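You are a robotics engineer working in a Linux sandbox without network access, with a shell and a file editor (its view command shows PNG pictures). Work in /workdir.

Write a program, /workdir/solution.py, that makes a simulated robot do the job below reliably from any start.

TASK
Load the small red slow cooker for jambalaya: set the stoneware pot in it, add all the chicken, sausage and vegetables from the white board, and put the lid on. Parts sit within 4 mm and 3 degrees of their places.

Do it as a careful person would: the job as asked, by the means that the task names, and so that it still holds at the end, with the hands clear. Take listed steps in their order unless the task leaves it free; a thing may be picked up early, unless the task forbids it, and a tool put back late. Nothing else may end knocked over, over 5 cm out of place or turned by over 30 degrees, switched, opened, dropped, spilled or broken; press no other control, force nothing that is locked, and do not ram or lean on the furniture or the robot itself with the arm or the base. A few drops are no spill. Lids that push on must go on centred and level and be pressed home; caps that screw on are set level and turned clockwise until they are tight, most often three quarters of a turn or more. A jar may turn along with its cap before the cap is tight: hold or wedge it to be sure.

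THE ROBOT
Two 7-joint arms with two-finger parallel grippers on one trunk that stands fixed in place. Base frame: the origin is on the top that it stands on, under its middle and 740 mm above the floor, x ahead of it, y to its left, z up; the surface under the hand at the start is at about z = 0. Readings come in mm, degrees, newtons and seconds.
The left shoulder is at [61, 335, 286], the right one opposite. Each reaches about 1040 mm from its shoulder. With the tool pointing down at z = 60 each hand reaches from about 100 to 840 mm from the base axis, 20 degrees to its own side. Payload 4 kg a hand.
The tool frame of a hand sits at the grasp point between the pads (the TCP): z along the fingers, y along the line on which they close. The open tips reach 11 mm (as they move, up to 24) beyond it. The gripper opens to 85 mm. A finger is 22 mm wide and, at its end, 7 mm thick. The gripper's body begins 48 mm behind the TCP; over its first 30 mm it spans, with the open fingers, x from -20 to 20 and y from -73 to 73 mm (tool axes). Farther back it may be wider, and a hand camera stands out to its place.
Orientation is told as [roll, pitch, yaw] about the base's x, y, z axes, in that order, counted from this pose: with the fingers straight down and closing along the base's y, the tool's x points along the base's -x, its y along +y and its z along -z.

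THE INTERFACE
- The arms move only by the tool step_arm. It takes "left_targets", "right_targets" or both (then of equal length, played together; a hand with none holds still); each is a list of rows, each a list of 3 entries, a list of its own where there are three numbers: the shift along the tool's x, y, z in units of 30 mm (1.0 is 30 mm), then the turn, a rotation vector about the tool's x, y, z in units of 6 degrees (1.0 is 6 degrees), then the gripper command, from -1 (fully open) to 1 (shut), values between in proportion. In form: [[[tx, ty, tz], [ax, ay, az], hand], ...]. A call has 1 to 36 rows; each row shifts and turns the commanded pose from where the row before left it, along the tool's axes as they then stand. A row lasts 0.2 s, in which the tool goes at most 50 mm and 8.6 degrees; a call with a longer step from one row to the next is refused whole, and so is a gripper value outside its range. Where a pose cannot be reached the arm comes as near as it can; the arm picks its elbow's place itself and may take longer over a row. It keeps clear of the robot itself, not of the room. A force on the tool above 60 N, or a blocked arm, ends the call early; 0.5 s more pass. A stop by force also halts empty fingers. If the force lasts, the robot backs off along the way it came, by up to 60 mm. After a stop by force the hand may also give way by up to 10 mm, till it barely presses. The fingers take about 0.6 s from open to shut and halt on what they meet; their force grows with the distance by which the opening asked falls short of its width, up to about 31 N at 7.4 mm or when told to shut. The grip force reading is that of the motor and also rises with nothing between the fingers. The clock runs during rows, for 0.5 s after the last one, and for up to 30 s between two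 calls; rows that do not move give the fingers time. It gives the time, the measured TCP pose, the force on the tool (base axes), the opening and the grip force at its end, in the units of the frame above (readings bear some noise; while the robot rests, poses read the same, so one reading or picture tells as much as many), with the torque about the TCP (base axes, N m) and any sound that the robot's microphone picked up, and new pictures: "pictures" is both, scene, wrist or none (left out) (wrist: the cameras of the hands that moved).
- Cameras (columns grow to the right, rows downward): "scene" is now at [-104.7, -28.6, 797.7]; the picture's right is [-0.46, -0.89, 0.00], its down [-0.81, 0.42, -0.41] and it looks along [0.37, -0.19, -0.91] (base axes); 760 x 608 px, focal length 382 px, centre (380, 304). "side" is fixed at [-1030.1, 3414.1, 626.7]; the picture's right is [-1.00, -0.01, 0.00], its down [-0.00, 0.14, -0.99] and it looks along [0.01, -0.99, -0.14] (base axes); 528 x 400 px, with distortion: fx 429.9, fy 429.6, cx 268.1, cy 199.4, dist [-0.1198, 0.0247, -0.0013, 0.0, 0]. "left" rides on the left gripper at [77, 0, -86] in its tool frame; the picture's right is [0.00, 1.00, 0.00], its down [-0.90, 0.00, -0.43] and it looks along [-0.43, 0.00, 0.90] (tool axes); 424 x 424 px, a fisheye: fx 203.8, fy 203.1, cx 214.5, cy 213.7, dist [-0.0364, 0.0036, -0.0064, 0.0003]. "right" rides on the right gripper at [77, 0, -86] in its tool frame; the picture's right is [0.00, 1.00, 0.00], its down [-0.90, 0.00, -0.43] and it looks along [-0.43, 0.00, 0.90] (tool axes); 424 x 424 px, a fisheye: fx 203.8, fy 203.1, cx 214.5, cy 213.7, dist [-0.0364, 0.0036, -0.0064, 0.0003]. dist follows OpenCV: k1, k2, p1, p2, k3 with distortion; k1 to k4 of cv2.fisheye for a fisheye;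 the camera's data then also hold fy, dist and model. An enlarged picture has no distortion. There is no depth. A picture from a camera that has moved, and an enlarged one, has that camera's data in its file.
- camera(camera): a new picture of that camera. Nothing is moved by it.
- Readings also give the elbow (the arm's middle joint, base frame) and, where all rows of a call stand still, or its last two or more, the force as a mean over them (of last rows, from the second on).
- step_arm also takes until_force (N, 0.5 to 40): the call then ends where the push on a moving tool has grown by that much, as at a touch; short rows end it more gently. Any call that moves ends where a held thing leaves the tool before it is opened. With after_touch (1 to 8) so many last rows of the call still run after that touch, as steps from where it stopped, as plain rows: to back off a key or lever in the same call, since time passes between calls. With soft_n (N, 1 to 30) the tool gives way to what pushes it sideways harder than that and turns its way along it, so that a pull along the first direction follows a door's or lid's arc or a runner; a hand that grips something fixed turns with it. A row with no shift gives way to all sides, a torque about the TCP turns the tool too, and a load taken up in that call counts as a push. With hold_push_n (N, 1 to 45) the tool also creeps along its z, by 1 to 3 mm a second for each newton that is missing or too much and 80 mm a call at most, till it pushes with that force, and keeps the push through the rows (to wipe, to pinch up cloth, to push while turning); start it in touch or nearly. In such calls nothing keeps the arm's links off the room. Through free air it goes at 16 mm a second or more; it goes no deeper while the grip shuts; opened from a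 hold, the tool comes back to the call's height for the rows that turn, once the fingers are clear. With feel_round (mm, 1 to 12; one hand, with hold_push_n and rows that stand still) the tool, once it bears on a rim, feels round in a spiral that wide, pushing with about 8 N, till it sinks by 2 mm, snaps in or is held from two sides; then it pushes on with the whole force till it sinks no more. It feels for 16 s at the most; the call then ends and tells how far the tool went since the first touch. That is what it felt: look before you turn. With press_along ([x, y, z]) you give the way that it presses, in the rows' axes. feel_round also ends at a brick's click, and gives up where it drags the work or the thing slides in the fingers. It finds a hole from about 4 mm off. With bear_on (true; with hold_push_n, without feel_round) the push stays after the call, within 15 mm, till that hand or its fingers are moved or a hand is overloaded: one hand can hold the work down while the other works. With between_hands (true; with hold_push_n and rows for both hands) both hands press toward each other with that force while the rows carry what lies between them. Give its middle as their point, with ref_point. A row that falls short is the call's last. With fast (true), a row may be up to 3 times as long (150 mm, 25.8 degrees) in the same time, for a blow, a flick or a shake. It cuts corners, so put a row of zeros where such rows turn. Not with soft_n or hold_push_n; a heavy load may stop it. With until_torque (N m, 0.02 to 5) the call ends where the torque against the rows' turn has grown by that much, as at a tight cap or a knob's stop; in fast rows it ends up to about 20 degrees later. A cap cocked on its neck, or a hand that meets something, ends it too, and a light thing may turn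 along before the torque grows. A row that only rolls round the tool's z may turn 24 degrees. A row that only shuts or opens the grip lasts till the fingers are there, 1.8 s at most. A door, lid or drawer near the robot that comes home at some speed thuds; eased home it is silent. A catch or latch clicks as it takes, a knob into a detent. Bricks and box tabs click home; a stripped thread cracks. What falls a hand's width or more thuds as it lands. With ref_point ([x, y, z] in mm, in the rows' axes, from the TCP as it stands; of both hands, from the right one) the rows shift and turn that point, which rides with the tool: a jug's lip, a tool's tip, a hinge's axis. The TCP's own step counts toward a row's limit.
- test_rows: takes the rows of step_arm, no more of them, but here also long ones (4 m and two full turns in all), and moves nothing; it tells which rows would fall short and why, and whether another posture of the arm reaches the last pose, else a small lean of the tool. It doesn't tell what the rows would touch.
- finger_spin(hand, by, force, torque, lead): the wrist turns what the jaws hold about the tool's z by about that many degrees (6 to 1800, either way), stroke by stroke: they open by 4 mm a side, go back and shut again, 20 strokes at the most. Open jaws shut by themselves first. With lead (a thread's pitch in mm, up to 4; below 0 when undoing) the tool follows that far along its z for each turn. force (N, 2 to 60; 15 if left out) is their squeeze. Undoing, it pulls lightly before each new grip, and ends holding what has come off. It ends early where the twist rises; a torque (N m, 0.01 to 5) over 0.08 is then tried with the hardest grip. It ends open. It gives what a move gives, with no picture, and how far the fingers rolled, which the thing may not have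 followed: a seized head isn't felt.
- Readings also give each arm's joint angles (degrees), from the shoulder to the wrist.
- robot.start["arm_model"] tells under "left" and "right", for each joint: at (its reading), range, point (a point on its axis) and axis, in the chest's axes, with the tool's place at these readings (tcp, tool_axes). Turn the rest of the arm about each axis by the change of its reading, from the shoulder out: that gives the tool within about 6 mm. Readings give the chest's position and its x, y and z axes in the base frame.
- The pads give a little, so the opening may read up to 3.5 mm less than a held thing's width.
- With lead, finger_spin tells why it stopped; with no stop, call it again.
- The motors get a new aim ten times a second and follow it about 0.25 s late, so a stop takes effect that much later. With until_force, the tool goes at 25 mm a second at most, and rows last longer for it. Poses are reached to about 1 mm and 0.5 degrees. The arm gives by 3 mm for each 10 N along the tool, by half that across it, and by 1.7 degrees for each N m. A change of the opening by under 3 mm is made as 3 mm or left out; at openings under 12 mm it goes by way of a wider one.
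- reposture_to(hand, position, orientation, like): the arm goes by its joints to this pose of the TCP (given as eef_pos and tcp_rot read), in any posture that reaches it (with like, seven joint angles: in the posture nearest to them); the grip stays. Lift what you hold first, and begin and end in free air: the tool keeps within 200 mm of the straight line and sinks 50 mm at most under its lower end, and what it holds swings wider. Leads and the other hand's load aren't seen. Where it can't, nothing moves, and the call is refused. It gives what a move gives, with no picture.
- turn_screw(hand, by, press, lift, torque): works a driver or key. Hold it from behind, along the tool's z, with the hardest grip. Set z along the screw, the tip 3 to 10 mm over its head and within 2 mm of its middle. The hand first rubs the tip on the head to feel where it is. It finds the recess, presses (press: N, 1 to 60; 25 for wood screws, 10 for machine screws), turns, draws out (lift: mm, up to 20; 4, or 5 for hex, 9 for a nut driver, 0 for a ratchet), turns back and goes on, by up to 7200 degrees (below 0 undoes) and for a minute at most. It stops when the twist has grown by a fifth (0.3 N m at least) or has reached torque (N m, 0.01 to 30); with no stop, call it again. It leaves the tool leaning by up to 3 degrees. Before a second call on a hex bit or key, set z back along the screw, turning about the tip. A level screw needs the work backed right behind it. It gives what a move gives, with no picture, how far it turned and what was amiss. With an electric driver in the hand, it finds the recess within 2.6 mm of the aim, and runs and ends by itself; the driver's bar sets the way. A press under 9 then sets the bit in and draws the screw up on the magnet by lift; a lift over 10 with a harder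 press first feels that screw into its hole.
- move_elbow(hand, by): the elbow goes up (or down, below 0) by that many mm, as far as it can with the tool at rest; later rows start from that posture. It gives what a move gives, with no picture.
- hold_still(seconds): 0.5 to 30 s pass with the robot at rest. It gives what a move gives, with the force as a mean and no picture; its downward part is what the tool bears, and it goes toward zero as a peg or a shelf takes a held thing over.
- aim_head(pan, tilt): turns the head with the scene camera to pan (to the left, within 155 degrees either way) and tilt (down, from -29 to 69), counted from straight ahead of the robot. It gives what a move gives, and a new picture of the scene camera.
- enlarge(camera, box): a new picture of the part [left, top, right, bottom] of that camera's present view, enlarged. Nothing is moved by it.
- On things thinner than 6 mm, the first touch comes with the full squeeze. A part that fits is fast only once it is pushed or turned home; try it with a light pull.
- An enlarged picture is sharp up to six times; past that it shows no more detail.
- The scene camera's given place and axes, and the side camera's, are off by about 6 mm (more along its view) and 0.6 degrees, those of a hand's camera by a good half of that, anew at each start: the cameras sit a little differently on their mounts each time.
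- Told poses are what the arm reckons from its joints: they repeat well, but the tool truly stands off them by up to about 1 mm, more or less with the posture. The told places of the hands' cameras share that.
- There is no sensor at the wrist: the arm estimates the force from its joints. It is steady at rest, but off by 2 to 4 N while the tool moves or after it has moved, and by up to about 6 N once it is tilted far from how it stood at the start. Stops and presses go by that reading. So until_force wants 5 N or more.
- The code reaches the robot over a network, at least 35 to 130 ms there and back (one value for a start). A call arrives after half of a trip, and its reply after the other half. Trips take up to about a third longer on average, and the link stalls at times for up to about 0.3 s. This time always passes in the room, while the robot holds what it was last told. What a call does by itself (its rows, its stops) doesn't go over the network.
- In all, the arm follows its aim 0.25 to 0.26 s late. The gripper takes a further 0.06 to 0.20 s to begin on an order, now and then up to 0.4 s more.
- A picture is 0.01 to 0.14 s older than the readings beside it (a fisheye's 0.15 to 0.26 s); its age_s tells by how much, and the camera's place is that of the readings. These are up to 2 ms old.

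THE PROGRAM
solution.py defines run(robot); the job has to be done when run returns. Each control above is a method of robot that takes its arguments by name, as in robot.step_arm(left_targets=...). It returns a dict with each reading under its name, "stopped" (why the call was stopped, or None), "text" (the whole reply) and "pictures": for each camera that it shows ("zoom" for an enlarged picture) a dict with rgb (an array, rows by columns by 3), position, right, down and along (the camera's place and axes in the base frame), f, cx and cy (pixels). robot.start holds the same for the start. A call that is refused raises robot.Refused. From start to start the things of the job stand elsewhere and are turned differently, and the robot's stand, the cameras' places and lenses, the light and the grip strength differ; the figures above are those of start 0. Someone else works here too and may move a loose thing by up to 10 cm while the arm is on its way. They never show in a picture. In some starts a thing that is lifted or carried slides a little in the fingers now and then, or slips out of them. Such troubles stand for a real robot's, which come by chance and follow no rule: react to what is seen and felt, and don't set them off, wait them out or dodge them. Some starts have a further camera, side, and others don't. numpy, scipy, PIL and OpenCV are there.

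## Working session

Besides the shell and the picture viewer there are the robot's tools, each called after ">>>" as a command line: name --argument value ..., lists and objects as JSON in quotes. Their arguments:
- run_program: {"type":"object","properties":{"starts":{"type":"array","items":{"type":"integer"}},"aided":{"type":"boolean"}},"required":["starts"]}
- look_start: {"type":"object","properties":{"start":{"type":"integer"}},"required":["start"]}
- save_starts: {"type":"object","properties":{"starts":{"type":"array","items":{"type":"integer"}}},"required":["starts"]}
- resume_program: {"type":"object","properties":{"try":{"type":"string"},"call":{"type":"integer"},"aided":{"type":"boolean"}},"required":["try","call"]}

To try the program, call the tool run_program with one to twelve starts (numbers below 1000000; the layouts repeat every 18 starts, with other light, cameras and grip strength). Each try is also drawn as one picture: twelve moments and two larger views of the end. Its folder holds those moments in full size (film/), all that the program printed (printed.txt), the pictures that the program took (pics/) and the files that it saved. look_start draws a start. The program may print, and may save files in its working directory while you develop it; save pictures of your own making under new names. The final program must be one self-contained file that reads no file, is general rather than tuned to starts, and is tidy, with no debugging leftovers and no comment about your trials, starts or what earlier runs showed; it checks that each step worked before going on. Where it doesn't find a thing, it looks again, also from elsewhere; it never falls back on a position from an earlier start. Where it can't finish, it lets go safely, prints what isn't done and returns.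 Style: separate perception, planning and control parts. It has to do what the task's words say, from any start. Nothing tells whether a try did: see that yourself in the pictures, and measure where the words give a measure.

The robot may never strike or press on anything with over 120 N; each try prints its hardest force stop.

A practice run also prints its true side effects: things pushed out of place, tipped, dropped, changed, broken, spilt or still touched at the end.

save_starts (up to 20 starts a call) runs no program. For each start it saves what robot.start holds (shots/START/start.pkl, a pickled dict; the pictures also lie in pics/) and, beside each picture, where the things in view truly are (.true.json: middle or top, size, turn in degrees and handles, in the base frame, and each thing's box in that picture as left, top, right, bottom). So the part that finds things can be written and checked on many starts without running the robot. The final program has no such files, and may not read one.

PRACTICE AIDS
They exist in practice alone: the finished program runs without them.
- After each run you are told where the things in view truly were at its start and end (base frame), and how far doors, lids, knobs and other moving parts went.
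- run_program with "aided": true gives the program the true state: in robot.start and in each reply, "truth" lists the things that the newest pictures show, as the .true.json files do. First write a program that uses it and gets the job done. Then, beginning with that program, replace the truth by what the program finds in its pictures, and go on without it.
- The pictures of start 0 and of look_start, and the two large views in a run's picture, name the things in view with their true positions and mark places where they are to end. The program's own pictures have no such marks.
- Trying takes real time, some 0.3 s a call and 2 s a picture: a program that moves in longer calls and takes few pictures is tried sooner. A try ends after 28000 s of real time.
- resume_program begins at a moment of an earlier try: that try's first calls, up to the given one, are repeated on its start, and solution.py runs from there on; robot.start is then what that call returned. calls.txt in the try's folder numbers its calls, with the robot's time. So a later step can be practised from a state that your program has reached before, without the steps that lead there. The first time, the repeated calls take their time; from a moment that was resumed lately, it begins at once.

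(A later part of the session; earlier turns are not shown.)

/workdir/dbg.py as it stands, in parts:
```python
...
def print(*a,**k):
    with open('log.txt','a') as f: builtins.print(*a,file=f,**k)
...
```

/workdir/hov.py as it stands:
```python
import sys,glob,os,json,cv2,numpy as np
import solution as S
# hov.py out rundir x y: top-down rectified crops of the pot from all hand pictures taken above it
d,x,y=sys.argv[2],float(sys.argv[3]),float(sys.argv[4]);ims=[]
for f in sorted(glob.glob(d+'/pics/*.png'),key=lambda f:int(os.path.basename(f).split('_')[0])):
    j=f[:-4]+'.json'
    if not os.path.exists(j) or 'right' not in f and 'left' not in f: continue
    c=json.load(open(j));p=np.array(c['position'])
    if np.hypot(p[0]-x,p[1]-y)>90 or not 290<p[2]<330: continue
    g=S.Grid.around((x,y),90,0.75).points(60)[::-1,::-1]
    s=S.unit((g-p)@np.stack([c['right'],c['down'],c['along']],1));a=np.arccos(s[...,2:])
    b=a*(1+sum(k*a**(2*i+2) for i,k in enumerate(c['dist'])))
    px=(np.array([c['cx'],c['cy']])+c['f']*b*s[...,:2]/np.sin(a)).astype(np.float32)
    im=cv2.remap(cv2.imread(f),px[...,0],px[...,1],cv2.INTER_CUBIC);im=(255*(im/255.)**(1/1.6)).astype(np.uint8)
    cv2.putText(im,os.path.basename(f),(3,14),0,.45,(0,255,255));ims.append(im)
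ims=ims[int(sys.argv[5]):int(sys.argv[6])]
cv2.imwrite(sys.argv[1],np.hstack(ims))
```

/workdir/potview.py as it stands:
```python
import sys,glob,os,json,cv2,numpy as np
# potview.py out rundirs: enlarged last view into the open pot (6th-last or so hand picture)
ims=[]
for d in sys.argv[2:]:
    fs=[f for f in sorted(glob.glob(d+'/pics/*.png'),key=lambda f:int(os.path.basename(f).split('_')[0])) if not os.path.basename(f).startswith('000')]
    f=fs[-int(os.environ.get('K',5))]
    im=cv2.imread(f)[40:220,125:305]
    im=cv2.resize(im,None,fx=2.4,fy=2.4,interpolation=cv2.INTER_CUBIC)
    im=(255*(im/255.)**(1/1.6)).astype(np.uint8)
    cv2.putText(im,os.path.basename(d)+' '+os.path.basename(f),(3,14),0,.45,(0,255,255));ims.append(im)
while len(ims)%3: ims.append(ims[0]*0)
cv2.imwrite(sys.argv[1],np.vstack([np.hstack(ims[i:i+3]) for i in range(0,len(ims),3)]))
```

View /workdir/pv.png

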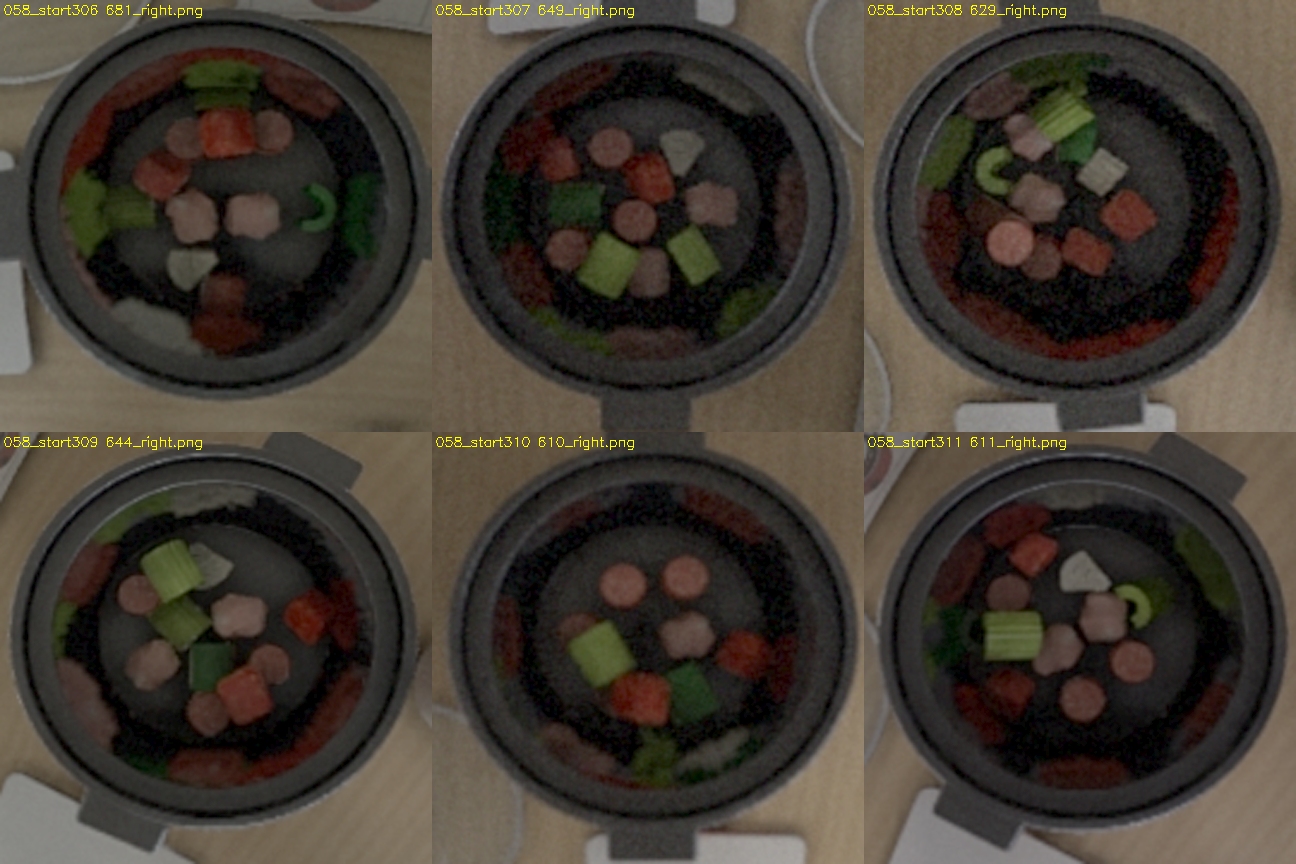

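```bash
cd /workdir && python hov.py h.png runs/058_start310 348 -291 6 12 && python -c "
import cv2;print(cv2.imread('h.png').shape)"
```

```text
(241, 1446, 3)
```

View /workdir/h.png

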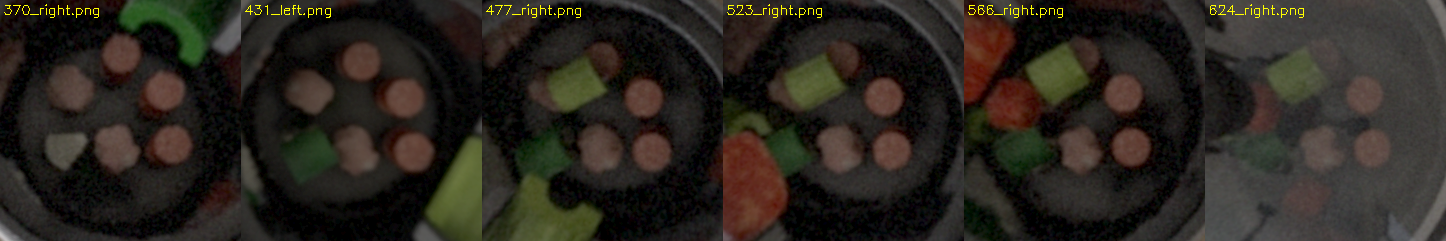

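>>> run_program --starts '[312,313,314,315,316,317]' --aided false

```text
start 312: the program ran to its end; ended at 949 s after 600 calls; force stops 0; side effects: none; picture: runs/059_start312/film.png
truly, at the start (base frame, mm): small red slow cooker middle [306.0, -240.0, 59.0], turned -90.0 degrees; black stoneware pot middle [263.0, -520.0, 48.0], turned 11.0 degrees; chicken piece middle [165.0, 113.0, 20.0], turned -58.0 degrees; chicken piece middle [417.0, 168.0, 12.0], turned 123.0 degrees; tomato chunk middle [300.0, -74.0, 18.0], turned 97.0 degrees; tomato chunk middle [92.0, -33.0, 10.0], turned 65.0 degrees; celery piece middle [232.0, -53.0, 17.0], turned 49.0 degrees; bell pepper piece middle [449.0, 106.0, 9.0], turned 134.0 degrees; onion wedge middle [103.0, 25.0, 10.0], turned -88.0 degrees; sausage piece middle [241.0, 6.0, 20.0], turned -115.0 degrees; sausage piece middle [8.0, 120.0, 12.0], turned 89.0 degrees; small glass lid middle [541.0, -111.0, 26.0], turned -87.0 degrees; shrimp platter leaflet middle [592.0, 235.0, 133.0], turned -90.0 degrees; jambalaya leaflet middle [586.0, -452.0, 133.0], turned -94.0 degrees; cooked shrimp middle [399.0, 259.0, 16.0], turned -5.0 degrees; cooked shrimp middle [309.0, 259.0, 16.0], turned -10.0 degrees
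truly, at the end (base frame, mm): small red slow cooker middle [306.0, -240.0, 59.0], turned -90.0 degrees; black stoneware pot middle [297.0, -242.0, 84.0], turned 90.0 degrees; chicken piece middle [336.0, -219.0, 54.0], turned -150.0 degrees; chicken piece middle [338.0, -265.0, 54.0], turned 150.0 degrees; tomato chunk middle [275.0, -197.0, 80.0], turned -146.0 degrees; celery piece middle [336.0, -220.0, 75.0], turned -60.0 degrees; celery piece middle [306.0, -210.0, 70.0], turned -108.0 degrees; bell pepper piece middle [285.0, -295.0, 51.0], turned 133.0 degrees; onion wedge middle [323.0, -186.0, 52.0], turned -79.0 degrees; sausage piece middle [297.0, -242.0, 54.0], turned -150.0 degrees; sausage piece middle [297.0, -187.0, 54.0], turned 12.0 degrees; sausage piece middle [261.0, -216.0, 56.0], turned -48.0 degrees; small glass lid middle [298.0, -241.0, 150.0], turned -87.0 degrees; cooked shrimp middle [219.0, 425.0, 16.0], turned -20.0 degrees; blue shrimp platter middle [318.0, 630.0, 12.0], turned -90.0 degrees; jambalaya leaflet middle [586.0, -452.0, 133.0], turned -94.0 degrees
truly, parts that move: small cooker dial turns from 0 (shut) to 180 (open) degrees: 0 at the start, 0 to 0 on the way, 0 at the end
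The cooker is loaded.

start 313: the program ran to its end; ended at 986 s after 648 calls; force stops 0; side effects: none; picture: runs/059_start313/film.png
truly, at the start (base frame, mm): small red slow cooker middle [356.0, -190.0, 59.0], turned -90.0 degrees; black stoneware pot middle [264.0, -494.0, 48.0], turned 106.0 degrees; chicken piece middle [248.0, 259.0, 17.0], turned -91.0 degrees; chicken piece middle [379.0, 82.0, 20.0], turned 100.0 degrees; tomato chunk middle [504.0, 150.0, 10.0], turned -42.0 degrees; tomato chunk middle [130.0, -141.0, 10.0], turned -179.0 degrees; celery piece middle [387.0, 242.0, 13.0], turned -156.0 degrees; celery piece middle [296.0, 201.0, 17.0], turned -107.0 degrees; bell pepper piece middle [154.0, 35.0, 9.0], turned -114.0 degrees; onion wedge middle [245.0, 130.0, 18.0], turned 126.0 degrees; sausage piece middle [119.0, 207.0, 12.0], turned 13.0 degrees; sausage piece middle [83.0, 28.0, 12.0], turned -48.0 degrees; sausage piece middle [185.0, 36.0, 14.0], turned -93.0 degrees; small glass lid middle [539.0, -57.0, 26.0], turned -92.0 degrees; small cooker dial middle [227.0, -190.0, 49.0], turned to 0.0 degrees (shut 0.0, open 180.0); shrimp platter leaflet middle [642.0, 285.0, 133.0], turned -90.0 degrees
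truly, at the end (base frame, mm): small red slow cooker middle [356.0, -190.0, 59.0], turned -90.0 degrees; black stoneware pot middle [347.0, -189.0, 84.0], turned 89.0 degrees; chicken piece middle [333.0, -187.0, 54.0], turned -113.0 degrees; chicken piece middle [386.0, -166.0, 54.0], turned 27.0 degrees; tomato chunk middle [305.0, -207.0, 52.0], turned -145.0 degrees; tomato chunk middle [363.0, -200.0, 52.0], turned 150.0 degrees; celery piece middle [311.0, -168.0, 83.0], turned -120.0 degrees; celery piece middle [326.0, -137.0, 65.0], turned -75.0 degrees; bell pepper piece middle [311.0, -160.0, 58.0], turned 65.0 degrees; onion wedge middle [328.0, -235.0, 52.0], turned 82.0 degrees; sausage piece middle [390.0, -211.0, 54.0], turned -22.0 degrees; sausage piece middle [380.0, -243.0, 54.0], turned -112.0 degrees; sausage piece middle [351.0, -142.0, 56.0], turned 180.0 degrees; small glass lid middle [348.0, -187.0, 150.0], turned -92.0 degrees; cooked shrimp middle [261.0, 481.0, 16.0], turned -19.0 degrees; jambalaya leaflet middle [616.0, -400.0, 133.0], turned -96.0 degrees
truly, parts that move: small cooker dial turns from 0 (shut) to 180 (open) degrees: 0 at the start, 0 to 0 on the way, 0 at the end
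The cooker is loaded.

start 314: the program ran to its end; ended at 928 s after 577 calls; force stops 0; side effects: none; picture: runs/059_start314/film.png
truly, at the start (base frame, mm): small red slow cooker middle [356.0, -290.0, 59.0], turned -90.0 degrees; black stoneware pot middle [217.0, -573.0, 48.0], turned -170.0 degrees; chicken piece middle [467.0, 14.0, 12.0], turned 139.0 degrees; chicken piece middle [137.0, -130.0, 12.0], turned 5.0 degrees; tomato chunk middle [462.0, 94.0, 10.0], turned -177.0 degrees; tomato chunk middle [392.0, -59.0, 18.0], turned -89.0 degrees; celery piece middle [363.0, 83.0, 17.0], turned 4.0 degrees; celery piece middle [146.0, 130.0, 9.0], turned 53.0 degrees; bell pepper piece middle [124.0, -53.0, 9.0], turned -143.0 degrees; onion wedge middle [143.0, -195.0, 10.0], turned 98.0 degrees; sausage piece middle [214.0, 51.0, 20.0], turned -96.0 degrees; sausage piece middle [357.0, 27.0, 20.0], turned -28.0 degrees; sausage piece middle [195.0, -252.0, 12.0], turned 69.0 degrees; small glass lid middle [574.0, -150.0, 26.0], turned -95.0 degrees; jambalaya leaflet middle [605.0, -487.0, 133.0], turned -93.0 degrees; shrimp platter leaflet middle [642.0, 185.0, 133.0], turned -90.0 degrees
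truly, at the end (base frame, mm): small red slow cooker middle [356.0, -290.0, 59.0], turned -90.0 degrees; black stoneware pot middle [349.0, -289.0, 84.0], turned -90.0 degrees; chicken piece middle [345.0, -244.0, 54.0], turned 91.0 degrees; chicken piece middle [401.0, -288.0, 54.0], turned 0.0 degrees; tomato chunk middle [290.0, -298.0, 56.0], turned -101.0 degrees; celery piece middle [376.0, -254.0, 60.0], turned -31.0 degrees; bell pepper piece middle [365.0, -284.0, 55.0], turned 169.0 degrees; sausage piece middle [327.0, -289.0, 54.0], turned -123.0 degrees; small glass lid middle [350.0, -289.0, 150.0], turned -96.0 degrees; small cooker dial middle [227.0, -290.0, 49.0], turned to 0.0 degrees (shut 0.0, open 180.0); blue shrimp platter middle [368.0, 580.0, 12.0], turned -90.0 degrees
truly, parts that move: small cooker dial turns from 0 (shut) to 180 (open) degrees: 0 at the start, 0 to 0 on the way, 0 at the end
The cooker is loaded.

start 315: the program ran to its end; ended at 970 s after 581 calls; force stops 0; side effects: none; picture: runs/059_start315/film.png
truly, at the start (base frame, mm): small red slow cooker middle [356.0, -190.0, 59.0], turned -90.0 degrees; black stoneware pot middle [271.0, -484.0, 48.0], turned -89.0 degrees; chicken piece middle [270.0, 165.0, 20.0], turned 152.0 degrees; chicken piece middle [170.0, 266.0, 12.0], turned 129.0 degrees; tomato chunk middle [505.0, 90.0, 10.0], turned -83.0 degrees; tomato chunk middle [447.0, 16.0, 10.0], turned -108.0 degrees; celery piece middle [251.0, -14.0, 17.0], turned 29.0 degrees; celery piece middle [483.0, 180.0, 9.0], turned -97.0 degrees; bell pepper piece middle [154.0, 40.0, 9.0], turned -105.0 degrees; onion wedge middle [153.0, -48.0, 10.0], turned -116.0 degrees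; sausage piece middle [221.0, 74.0, 20.0], turned 10.0 degrees; sausage piece middle [379.0, 241.0, 12.0], turned -89.0 degrees; sausage piece middle [150.0, -118.0, 12.0], turned 20.0 degrees; small glass lid middle [587.0, -60.0, 26.0], turned -88.0 degrees; white cutting board middle [306.0, 98.0, 4.0], turned -90.0 degrees; shrimp platter leaflet middle [642.0, 285.0, 133.0], turned -90.0 degrees
truly, at the end (base frame, mm): small red slow cooker middle [356.0, -190.0, 59.0], turned -90.0 degrees; black stoneware pot middle [348.0, -190.0, 84.0], turned -90.0 degrees; chicken piece middle [370.0, -153.0, 54.0], turned 60.0 degrees; chicken piece middle [314.0, -192.0, 54.0], turned 6.0 degrees; tomato chunk middle [345.0, -256.0, 57.0], turned 93.0 degrees; tomato chunk middle [314.0, -171.0, 80.0], turned -111.0 degrees; celery piece middle [294.0, -159.0, 58.0], turned 160.0 degrees; celery piece middle [386.0, -211.0, 75.0], turned 151.0 degrees; bell pepper piece middle [348.0, -189.0, 51.0], turned -178.0 degrees; onion wedge middle [328.0, -232.0, 52.0], turned 85.0 degrees; sausage piece middle [327.0, -152.0, 54.0], turned -47.0 degrees; sausage piece middle [370.0, -226.0, 54.0], turned 122.0 degrees; sausage piece middle [397.0, -189.0, 54.0], turned -72.0 degrees; small glass lid middle [348.0, -191.0, 150.0], turned -88.0 degrees; cooked shrimp middle [269.0, 475.0, 16.0], turned -20.0 degrees; small cooker dial middle [227.0, -190.0, 49.0], turned to 0.0 degrees (shut 0.0, open 180.0)
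truly, parts that move: small cooker dial turns from 0 (shut) to 180 (open) degrees: 0 at the start, 0 to 0 on the way, 0 at the end
The cooker is loaded.

start 316: the program ran to its end; ended at 983 s after 632 calls; force stops 0; side effects: none; picture: runs/059_start316/film.png
truly, at the start (base frame, mm): small red slow cooker middle [356.0, -290.0, 59.0], turned -90.0 degrees; black stoneware pot middle [186.0, -590.0, 48.0], turned -92.0 degrees; chicken piece middle [110.0, -48.0, 12.0], turned 113.0 degrees; chicken piece middle [484.0, 0.0, 12.0], turned 135.0 degrees; tomato chunk middle [446.0, -78.0, 10.0], turned 89.0 degrees; tomato chunk middle [231.0, -18.0, 18.0], turned 2.0 degrees; celery piece middle [394.0, 134.0, 13.0], turned 156.0 degrees; celery piece middle [271.0, 34.0, 17.0], turned 145.0 degrees; bell pepper piece middle [478.0, 64.0, 9.0], turned -5.0 degrees; onion wedge middle [298.0, -59.0, 18.0], turned 9.0 degrees; sausage piece middle [287.0, 97.0, 20.0], turned -34.0 degrees; sausage piece middle [106.0, 96.0, 12.0], turned -124.0 degrees; sausage piece middle [450.0, 119.0, 12.0], turned -43.0 degrees; small glass lid middle [571.0, -150.0, 26.0], turned -99.0 degrees; shrimp platter leaflet middle [642.0, 185.0, 133.0], turned -90.0 degrees; cooked shrimp middle [449.0, 209.0, 16.0], turned -5.0 degrees
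truly, at the end (base frame, mm): small red slow cooker middle [356.0, -290.0, 59.0], turned -90.0 degrees; black stoneware pot middle [347.0, -291.0, 84.0], turned -91.0 degrees; chicken piece middle [334.0, -316.0, 54.0], turned -27.0 degrees; chicken piece middle [369.0, -292.0, 54.0], turned 81.0 degrees; tomato chunk middle [288.0, -323.0, 56.0], turned 116.0 degrees; tomato chunk middle [307.0, -315.0, 73.0], turned -62.0 degrees; celery piece middle [387.0, -292.0, 79.0], turned 90.0 degrees; celery piece middle [410.0, -290.0, 58.0], turned -74.0 degrees; bell pepper piece middle [403.0, -326.0, 58.0], turned 40.0 degrees; onion wedge middle [302.0, -288.0, 52.0], turned -27.0 degrees; sausage piece middle [368.0, -254.0, 54.0], turned -164.0 degrees; sausage piece middle [327.0, -255.0, 54.0], turned 86.0 degrees; sausage piece middle [369.0, -330.0, 54.0], turned -56.0 degrees; small glass lid middle [347.0, -291.0, 150.0], turned -99.0 degrees; small cooker dial middle [227.0, -290.0, 49.0], turned to 0.0 degrees (shut 0.0, open 180.0); blue shrimp platter middle [368.0, 580.0, 12.0], turned -90.0 degrees
truly, parts that move: small cooker dial turns from 0 (shut) to 180 (open) degrees: 0 at the start, 0 to 0 on the way, 0 at the end
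The cooker is loaded.

start 317: the program ran to its end; ended at 1045 s after 654 calls; force stops 0; side effects: none; picture: runs/059_start317/film.png
truly, at the start (base frame, mm): small red slow cooker middle [300.0, -284.0, 59.0], turned -88.0 degrees; black stoneware pot middle [320.0, -592.0, 48.0], turned 9.0 degrees; chicken piece middle [177.0, -20.0, 20.0], turned -36.0 degrees; chicken piece middle [90.0, -160.0, 12.0], turned 8.0 degrees; tomato chunk middle [284.0, 2.0, 18.0], turned -97.0 degrees; tomato chunk middle [78.0, 105.0, 10.0], turned 113.0 degrees; celery piece middle [179.0, 107.0, 17.0], turned -8.0 degrees; celery piece middle [403.0, 116.0, 9.0], turned -156.0 degrees; bell pepper piece middle [240.0, 115.0, 17.0], turned -38.0 degrees; onion wedge middle [225.0, 51.0, 18.0], turned 172.0 degrees; sausage piece middle [3.0, 93.0, 12.0], turned 44.0 degrees; sausage piece middle [96.0, -36.0, 12.0], turned 49.0 degrees; sausage piece middle [425.0, 22.0, 12.0], turned 144.0 degrees; small glass lid middle [523.0, -157.0, 26.0], turned -90.0 degrees; shrimp platter leaflet middle [592.0, 185.0, 133.0], turned -90.0 degrees; jambalaya leaflet middle [584.0, -494.0, 133.0], turned -92.0 degrees
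truly, at the end (base frame, mm): small red slow cooker middle [300.0, -284.0, 59.0], turned -88.0 degrees; black stoneware pot middle [292.0, -283.0, 84.0], turned -89.0 degrees; chicken piece middle [314.0, -320.0, 54.0], turned -59.0 degrees; chicken piece middle [340.0, -256.0, 54.0], turned 29.0 degrees; tomato chunk middle [333.0, -285.0, 80.0], turned 179.0 degrees; tomato chunk middle [347.0, -314.0, 58.0], turned -100.0 degrees; celery piece middle [319.0, -246.0, 69.0], turned -113.0 degrees; celery piece middle [358.0, -285.0, 58.0], turned -61.0 degrees; bell pepper piece middle [290.0, -240.0, 79.0], turned -91.0 degrees; sausage piece middle [304.0, -224.0, 56.0], turned 48.0 degrees; sausage piece middle [291.0, -261.0, 54.0], turned -39.0 degrees; sausage piece middle [313.0, -282.0, 54.0], turned 59.0 degrees; small glass lid middle [293.0, -284.0, 150.0], turned -90.0 degrees; blue shrimp platter middle [318.0, 580.0, 12.0], turned -90.0 degrees; cooked shrimp middle [219.0, 375.0, 16.0], turned -20.0 degrees; small cooker dial middle [172.0, -288.0, 49.0], turned to 0.0 degrees (shut 0.0, open 180.0)
truly, parts that move: small cooker dial turns from 0 (shut) to 180 (open) degrees: 0 at the start, 0 to 0 on the way, 0 at the end
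The cooker is loaded.
```

```bash
cd /workdir && python potview.py pv.png runs/059_start312 runs/059_start313 runs/059_start314 runs/059_start315 runs/059_start316 runs/059_start317
python hov.py h1.png runs/059_start312 297 -242 6 12; python hov.py h2.png runs/059_start314 349 -289 6 12; python hov.py h3.png runs/059_start317 292 -283 6 12
python -c "
import cv2,numpy as np
a=[cv2.imread(f'h{i}.png') for i in (1,2,3)];w=max(x.shape[1] for x in a)
cv2.imwrite('h.png',np.vstack([np.pad(x,((0,0),(0,w-x.shape[1]),(0,0))) for x in a]))"
```

```text
(no output)
```

View /workdir/pv.png

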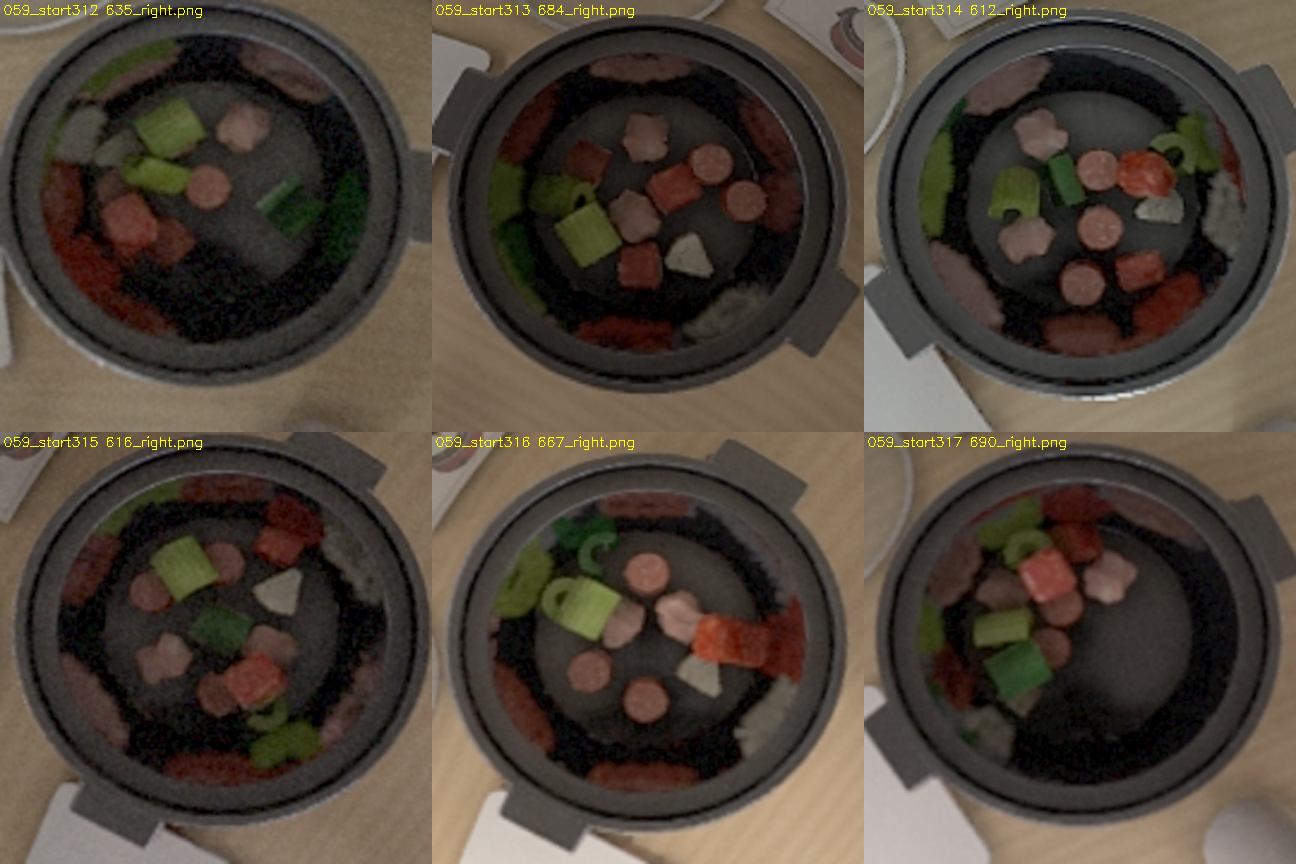

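View /workdir/h.png

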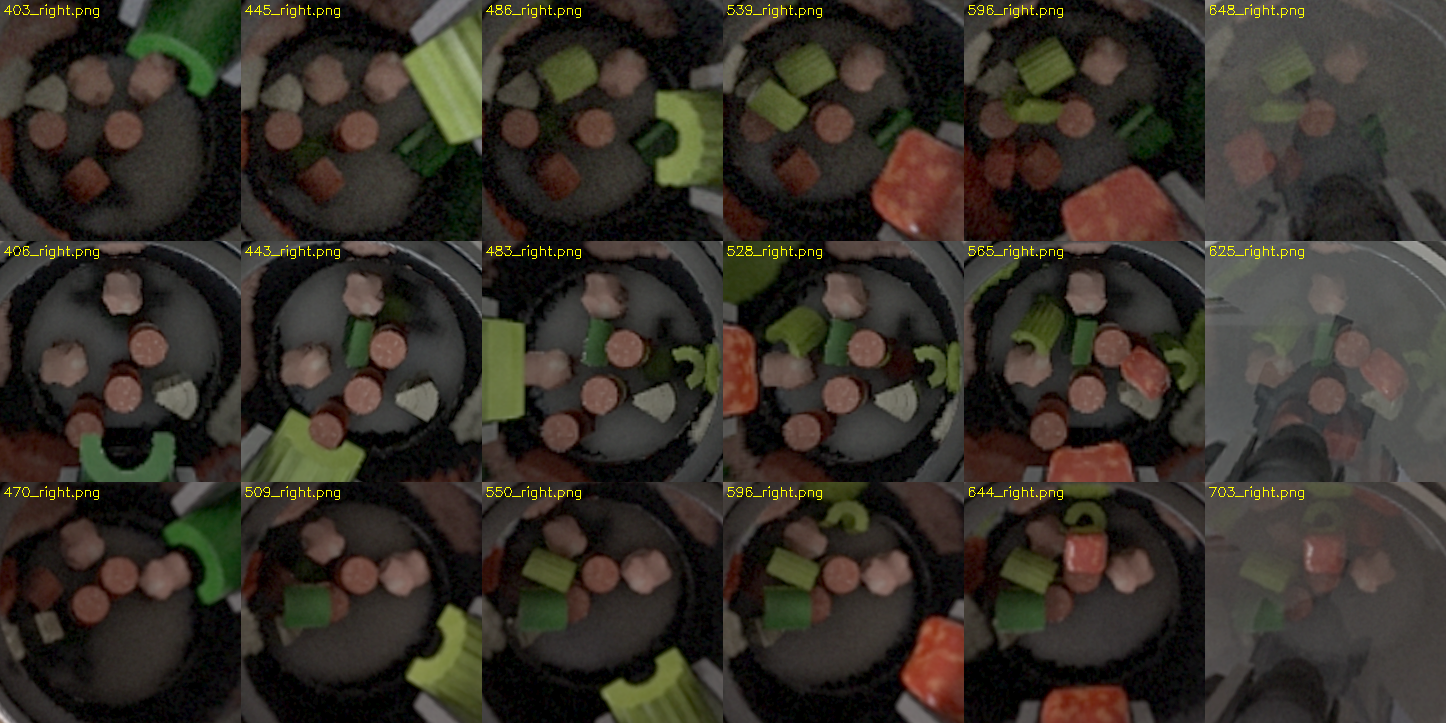

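>>> run_program --starts '[318,319,320,321,322,323]' --aided false

```text
start 318: the program ran to its end; ended at 972 s after 603 calls; force stops 0; side effects: none; picture: runs/060_start318/film.png
truly, at the start (base frame, mm): small red slow cooker middle [340.0, -136.0, 59.0], turned -93.0 degrees; black stoneware pot middle [293.0, -460.0, 48.0], turned -38.0 degrees; chicken piece middle [284.0, 243.0, 20.0], turned -39.0 degrees; chicken piece middle [478.0, 161.0, 12.0], turned 15.0 degrees; tomato chunk middle [488.0, 233.0, 10.0], turned -109.0 degrees; tomato chunk middle [367.0, 180.0, 18.0], turned 11.0 degrees; celery piece middle [266.0, 45.0, 17.0], turned 9.0 degrees; celery piece middle [134.0, 98.0, 9.0], turned -76.0 degrees; bell pepper piece middle [133.0, 228.0, 9.0], turned 15.0 degrees; onion wedge middle [54.0, 68.0, 10.0], turned 17.0 degrees; sausage piece middle [237.0, 177.0, 20.0], turned 59.0 degrees; sausage piece middle [115.0, -116.0, 12.0], turned 99.0 degrees; sausage piece middle [316.0, 90.0, 20.0], turned 98.0 degrees; small glass lid middle [537.0, -8.0, 26.0], turned -85.0 degrees; white cutting board middle [306.0, 148.0, 4.0], turned -90.0 degrees; cooked shrimp middle [449.0, 359.0, 16.0], turned -5.0 degrees
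truly, at the end (base frame, mm): small red slow cooker middle [340.0, -136.0, 59.0], turned -93.0 degrees; black stoneware pot middle [333.0, -137.0, 84.0], turned -93.0 degrees; chicken piece middle [293.0, -114.0, 54.0], turned -31.0 degrees; chicken piece middle [356.0, -137.0, 54.0], turned -64.0 degrees; tomato chunk middle [358.0, -117.0, 81.0], turned -136.0 degrees; tomato chunk middle [395.0, -154.0, 59.0], turned 109.0 degrees; celery piece middle [333.0, -178.0, 79.0], turned -90.0 degrees; celery piece middle [377.0, -112.0, 59.0], turned -151.0 degrees; bell pepper piece middle [331.0, -203.0, 58.0], turned -72.0 degrees; onion wedge middle [276.0, -167.0, 57.0], turned 105.0 degrees; sausage piece middle [334.0, -92.0, 54.0], turned -36.0 degrees; sausage piece middle [311.0, -175.0, 54.0], turned 119.0 degrees; sausage piece middle [355.0, -175.0, 54.0], turned 43.0 degrees; small glass lid middle [331.0, -137.0, 150.0], turned -85.0 degrees; cooked shrimp middle [269.0, 525.0, 16.0], turned -20.0 degrees; jambalaya leaflet middle [620.0, -367.0, 133.0], turned -91.0 degrees
truly, parts that move: small cooker dial turns from 0 (shut) to 180 (open) degrees: 0 at the start, 0 to 0 on the way, 0 at the end
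The cooker is loaded.

start 319: the program ran to its end; ended at 994 s after 631 calls; force stops 0; side effects: none; picture: runs/060_start319/film.png
truly, at the start (base frame, mm): small red slow cooker middle [310.0, -291.0, 59.0], turned -84.0 degrees; black stoneware pot middle [387.0, -570.0, 48.0], turned 2.0 degrees; chicken piece middle [325.0, 147.0, 12.0], turned 179.0 degrees; chicken piece middle [81.0, -46.0, 12.0], turned 12.0 degrees; tomato chunk middle [129.0, 9.0, 10.0], turned 155.0 degrees; tomato chunk middle [414.0, 18.0, 14.0], turned -142.0 degrees; celery piece middle [100.0, -163.0, 9.0], turned -38.0 degrees; celery piece middle [353.0, -39.0, 17.0], turned 81.0 degrees; bell pepper piece middle [336.0, -92.0, 17.0], turned 75.0 degrees; onion wedge middle [411.0, -42.0, 15.0], turned -152.0 degrees; sausage piece middle [298.0, 83.0, 20.0], turned 105.0 degrees; sausage piece middle [85.0, 93.0, 12.0], turned -178.0 degrees; sausage piece middle [476.0, -6.0, 12.0], turned -52.0 degrees; small glass lid middle [582.0, -147.0, 26.0], turned 93.0 degrees; jambalaya leaflet middle [643.0, -478.0, 133.0], turned -89.0 degrees; shrimp platter leaflet middle [642.0, 185.0, 133.0], turned -90.0 degrees
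truly, at the end (base frame, mm): small red slow cooker middle [310.0, -291.0, 59.0], turned -84.0 degrees; black stoneware pot middle [302.0, -292.0, 84.0], turned -84.0 degrees; chicken piece middle [314.0, -272.0, 54.0], turned 150.0 degrees; chicken piece middle [329.0, -339.0, 54.0], turned -59.0 degrees; tomato chunk middle [303.0, -252.0, 79.0], turned 91.0 degrees; tomato chunk middle [327.0, -240.0, 83.0], turned 95.0 degrees; celery piece middle [317.0, -308.0, 59.0], turned -177.0 degrees; celery piece middle [297.0, -339.0, 64.0], turned -6.0 degrees; bell pepper piece middle [344.0, -276.0, 79.0], turned 34.0 degrees; onion wedge middle [342.0, -254.0, 57.0], turned -33.0 degrees; sausage piece middle [320.0, -232.0, 56.0], turned -33.0 degrees; sausage piece middle [286.0, -246.0, 56.0], turned 85.0 degrees; sausage piece middle [345.0, -292.0, 54.0], turned -149.0 degrees; small glass lid middle [303.0, -291.0, 150.0], turned 93.0 degrees; blue shrimp platter middle [368.0, 580.0, 12.0], turned -90.0 degrees; small cooker dial middle [182.0, -304.0, 49.0], turned to 0.0 degrees (shut 0.0, open 180.0)
truly, parts that move: small cooker dial turns from 0 (shut) to 180 (open) degrees: 0 at the start, 0 to 0 on the way, 0 at the end
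The cooker is loaded.

start 320: the program ran to its end; ended at 1257 s after 781 calls; force stops 0; side effects: none; picture: runs/060_start320/film.png
truly, at the start (base frame, mm): small red slow cooker middle [351.0, -252.0, 59.0], turned -90.0 degrees; black stoneware pot middle [372.0, -535.0, 48.0], turned -10.0 degrees; chicken piece middle [272.0, 181.0, 18.0], turned 81.0 degrees; chicken piece middle [394.0, 28.0, 20.0], turned -76.0 degrees; tomato chunk middle [492.0, 76.0, 10.0], turned -117.0 degrees; tomato chunk middle [453.0, 135.0, 10.0], turned 8.0 degrees; celery piece middle [464.0, 189.0, 9.0], turned 45.0 degrees; celery piece middle [263.0, 81.0, 17.0], turned -60.0 degrees; bell pepper piece middle [106.0, 45.0, 9.0], turned -7.0 degrees; onion wedge middle [141.0, 199.0, 10.0], turned -101.0 degrees; sausage piece middle [216.0, 145.0, 20.0], turned 168.0 degrees; sausage piece middle [329.0, -23.0, 20.0], turned 23.0 degrees; sausage piece middle [175.0, -206.0, 12.0], turned 47.0 degrees; small glass lid middle [576.0, -101.0, 26.0], turned -99.0 degrees; shrimp platter leaflet middle [642.0, 235.0, 133.0], turned -90.0 degrees; cooked shrimp middle [449.0, 259.0, 16.0], turned -5.0 degrees
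truly, at the end (base frame, mm): small red slow cooker middle [351.0, -252.0, 59.0], turned -90.0 degrees; black stoneware pot middle [345.0, -252.0, 84.0], turned -90.0 degrees; chicken piece middle [308.0, -254.0, 54.0], turned 6.0 degrees; chicken piece middle [386.0, -228.0, 54.0], turned -149.0 degrees; tomato chunk middle [363.0, -295.0, 57.0], turned 4.0 degrees; tomato chunk middle [338.0, -238.0, 68.0], turned 45.0 degrees; celery piece middle [346.0, -254.0, 51.0], turned 30.0 degrees; celery piece middle [322.0, -212.0, 72.0], turned -59.0 degrees; bell pepper piece middle [362.0, -216.0, 55.0], turned -110.0 degrees; sausage piece middle [383.0, -273.0, 54.0], turned 3.0 degrees; sausage piece middle [323.0, -291.0, 54.0], turned -61.0 degrees; sausage piece middle [198.0, -298.0, 12.0], turned 46.0 degrees; small glass lid middle [576.0, -101.0, 26.0], turned -99.0 degrees; small cooker dial middle [222.0, -251.0, 49.0], turned to 0.0 degrees (shut 0.0, open 180.0); cooked shrimp middle [269.0, 425.0, 16.0], turned -20.0 degrees; blue shrimp platter middle [368.0, 630.0, 12.0], turned -90.0 degrees
truly, parts that move: small cooker dial turns from 0 (shut) to 180 (open) degrees: 0 at the start, 0 to 0 on the way, 0 at the end
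Stopped, as a piece of food can't be picked up.
Not done: adding the food, putting the lid on.

start 321: the program ran to its end; ended at 1009 s after 655 calls; force stops 0; side effects: none; picture: runs/060_start321/film.png
truly, at the start (base frame, mm): small red slow cooker middle [356.0, -190.0, 59.0], turned -90.0 degrees; black stoneware pot middle [343.0, -520.0, 48.0], turned 151.0 degrees; chicken piece middle [306.0, 68.0, 20.0], turned -7.0 degrees; chicken piece middle [282.0, 244.0, 12.0], turned 34.0 degrees; tomato chunk middle [414.0, 221.0, 10.0], turned -88.0 degrees; tomato chunk middle [476.0, 121.0, 10.0], turned 101.0 degrees; celery piece middle [411.0, 105.0, 14.0], turned 100.0 degrees; celery piece middle [123.0, -57.0, 9.0], turned -4.0 degrees; bell pepper piece middle [205.0, 270.0, 13.0], turned -85.0 degrees; onion wedge middle [237.0, 80.0, 18.0], turned 134.0 degrees; sausage piece middle [88.0, 103.0, 12.0], turned -58.0 degrees; sausage piece middle [490.0, 193.0, 12.0], turned 28.0 degrees; sausage piece middle [145.0, 97.0, 12.0], turned 123.0 degrees; small glass lid middle [528.0, -25.0, 26.0], turned -90.0 degrees; small cooker dial middle [227.0, -190.0, 49.0], turned to 0.0 degrees (shut 0.0, open 180.0); shrimp platter leaflet middle [642.0, 285.0, 133.0], turned -90.0 degrees
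truly, at the end (base frame, mm): small red slow cooker middle [356.0, -190.0, 59.0], turned -90.0 degrees; black stoneware pot middle [349.0, -189.0, 84.0], turned 91.0 degrees; chicken piece middle [351.0, -143.0, 54.0], turned -89.0 degrees; chicken piece middle [372.0, -189.0, 54.0], turned -51.0 degrees; tomato chunk middle [307.0, -189.0, 76.0], turned -89.0 degrees; tomato chunk middle [337.0, -175.0, 58.0], turned 145.0 degrees; celery piece middle [372.0, -227.0, 77.0], turned 28.0 degrees; celery piece middle [399.0, -171.0, 58.0], turned 28.0 degrees; bell pepper piece middle [396.0, -213.0, 58.0], turned -131.0 degrees; onion wedge middle [334.0, -213.0, 52.0], turned 51.0 degrees; sausage piece middle [307.0, -167.0, 54.0], turned -41.0 degrees; sausage piece middle [311.0, -212.0, 54.0], turned 65.0 degrees; sausage piece middle [350.0, -233.0, 54.0], turned 7.0 degrees; small glass lid middle [349.0, -190.0, 150.0], turned -90.0 degrees; cooked shrimp middle [269.0, 475.0, 16.0], turned -20.0 degrees; small cooker dial middle [227.0, -190.0, 49.0], turned to 0.0 degrees (shut 0.0, open 180.0)
truly, parts that move: small cooker dial turns from 0 (shut) to 180 (open) degrees: 0 at the start, 0 to 0 on the way, 0 at the end
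The cooker is loaded.

start 322: the program ran to its end; ended at 1074 s after 687 calls; force stops 0; side effects: none; picture: runs/060_start322/film.png
truly, at the start (base frame, mm): small red slow cooker middle [228.0, -102.0, 59.0], turned 97.0 degrees; black stoneware pot middle [343.0, -413.0, 48.0], turned 168.0 degrees; chicken piece middle [254.0, 338.0, 16.0], turned -53.0 degrees; chicken piece middle [121.0, 135.0, 12.0], turned 172.0 degrees; tomato chunk middle [421.0, 216.0, 15.0], turned -27.0 degrees; tomato chunk middle [483.0, 310.0, 10.0], turned -156.0 degrees; celery piece middle [223.0, 284.0, 17.0], turned 175.0 degrees; celery piece middle [234.0, 78.0, 17.0], turned -2.0 degrees; bell pepper piece middle [446.0, -210.0, 9.0], turned -12.0 degrees; onion wedge middle [474.0, 236.0, 10.0], turned -77.0 degrees; sausage piece middle [89.0, 217.0, 12.0], turned 66.0 degrees; sausage piece middle [283.0, 96.0, 20.0], turned -81.0 degrees; sausage piece middle [307.0, 330.0, 16.0], turned 56.0 degrees; small glass lid middle [542.0, 59.0, 26.0], turned -82.0 degrees; cocktail sauce cup middle [448.0, 573.0, 26.0], turned -90.0 degrees; cooked shrimp middle [447.0, 492.0, 16.0], turned 30.0 degrees
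truly, at the end (base frame, mm): small red slow cooker middle [228.0, -102.0, 59.0], turned 97.0 degrees; black stoneware pot middle [236.0, -101.0, 84.0], turned 97.0 degrees; chicken piece middle [208.0, -101.0, 54.0], turned -179.0 degrees; chicken piece middle [257.0, -63.0, 54.0], turned 61.0 degrees; tomato chunk middle [197.0, -138.0, 52.0], turned 147.0 degrees; tomato chunk middle [236.0, -59.0, 77.0], turned -89.0 degrees; celery piece middle [275.0, -79.0, 72.0], turned -140.0 degrees; celery piece middle [251.0, -108.0, 74.0], turned -96.0 degrees; bell pepper piece middle [279.0, -85.0, 51.0], turned 41.0 degrees; onion wedge middle [244.0, -103.0, 56.0], turned -145.0 degrees; sausage piece middle [219.0, -72.0, 54.0], turned 49.0 degrees; sausage piece middle [275.0, -123.0, 54.0], turned -106.0 degrees; sausage piece middle [236.0, -134.0, 54.0], turned -126.0 degrees; small glass lid middle [236.0, -100.0, 150.0], turned -82.0 degrees; cooked shrimp middle [269.0, 575.0, 16.0], turned -20.0 degrees; cooked shrimp middle [268.0, 492.0, 16.0], turned 20.0 degrees
truly, parts that move: small cooker dial turns from 0 (shut) to 180 (open) degrees: 0 at the start, 0 to 0 on the way, 0 at the end
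The cooker is loaded.

start 323: the program ran to its end; ended at 1002 s after 600 calls; force stops 0; side effects: none; picture: runs/060_start323/film.png
truly, at the start (base frame, mm): small red slow cooker middle [234.0, -592.0, 59.0], turned -171.0 degrees; black stoneware pot middle [304.0, -911.0, 48.0], turned 144.0 degrees; chicken piece middle [298.0, -335.0, 20.0], turned 13.0 degrees; chicken piece middle [375.0, -219.0, 20.0], turned 110.0 degrees; tomato chunk middle [442.0, -194.0, 10.0], turned 71.0 degrees; tomato chunk middle [261.0, -407.0, 18.0], turned 0.0 degrees; celery piece middle [192.0, -321.0, 13.0], turned -118.0 degrees; celery piece middle [463.0, -298.0, 9.0], turned -164.0 degrees; bell pepper piece middle [159.0, -156.0, 9.0], turned -89.0 degrees; onion wedge middle [451.0, -615.0, 10.0], turned 113.0 degrees; sausage piece middle [123.0, -222.0, 12.0], turned -87.0 degrees; sausage piece middle [387.0, -337.0, 20.0], turned 145.0 degrees; sausage piece middle [262.0, -209.0, 20.0], turned 135.0 degrees; small glass lid middle [604.0, -450.0, 26.0], turned -81.0 degrees; jambalaya leaflet middle [639.0, -799.0, 133.0], turned -92.0 degrees; shrimp platter leaflet middle [642.0, -115.0, 133.0], turned -90.0 degrees
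truly, at the end (base frame, mm): small red slow cooker middle [234.0, -592.0, 59.0], turned -171.0 degrees; black stoneware pot middle [233.0, -584.0, 84.0], turned -172.0 degrees; chicken piece middle [247.0, -575.0, 54.0], turned -12.0 degrees; chicken piece middle [229.0, -542.0, 54.0], turned 87.0 degrees; tomato chunk middle [227.0, -607.0, 59.0], turned 44.0 degrees; tomato chunk middle [261.0, -534.0, 52.0], turned 37.0 degrees; celery piece middle [211.0, -574.0, 64.0], turned -141.0 degrees; celery piece middle [278.0, -587.0, 69.0], turned 177.0 degrees; onion wedge middle [197.0, -560.0, 52.0], turned 178.0 degrees; sausage piece middle [283.0, -614.0, 54.0], turned 157.0 degrees; sausage piece middle [196.0, -607.0, 54.0], turned 87.0 degrees; sausage piece middle [234.0, -636.0, 54.0], turned -42.0 degrees; small glass lid middle [232.0, -584.0, 150.0], turned -81.0 degrees; small cooker dial middle [214.0, -464.0, 49.0], turned to 0.0 degrees (shut 0.0, open 180.0)
truly, parts that move: small cooker dial turns from 0 (shut) to 180 (open) degrees: 0 at the start, 0 to 0 on the way, 0 at the end
The cooker is loaded.
```

```bash
cd /workdir && ls runs/060_start320 runs/060_start320/film && cat runs/060_start320/printed.txt && sed -n 1,12p runs/060_start320/calls.txt | cut -c1-200
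```

```text
runs/060_start320:
calls.txt
film
film.png
pics
printed.txt
solution.py

runs/060_start320/film:
00_0s.png
01_36s.png
02_86s.png
03_127s.png
04_202s.png
05_286s.png
06_462s.png
07_634s.png
08_783s.png
09_917s.png
10_1128s.png
11_1257s.png
Stopped, as a piece of food can't be picked up.
Not done: adding the food, putting the lid on.
1 2.6 s reposture_to
2 5.1 s reposture_to
3 7.7 s reposture_to
4 10.2 s reposture_to
5 13.3 s step_arm
6 14.4 s hold_still
7 14.4 s camera
8 16.8 s step_arm
9 17.9 s hold_still
10 17.9 s camera
11 20.2 s step_arm
12 21.2 s hold_still
```

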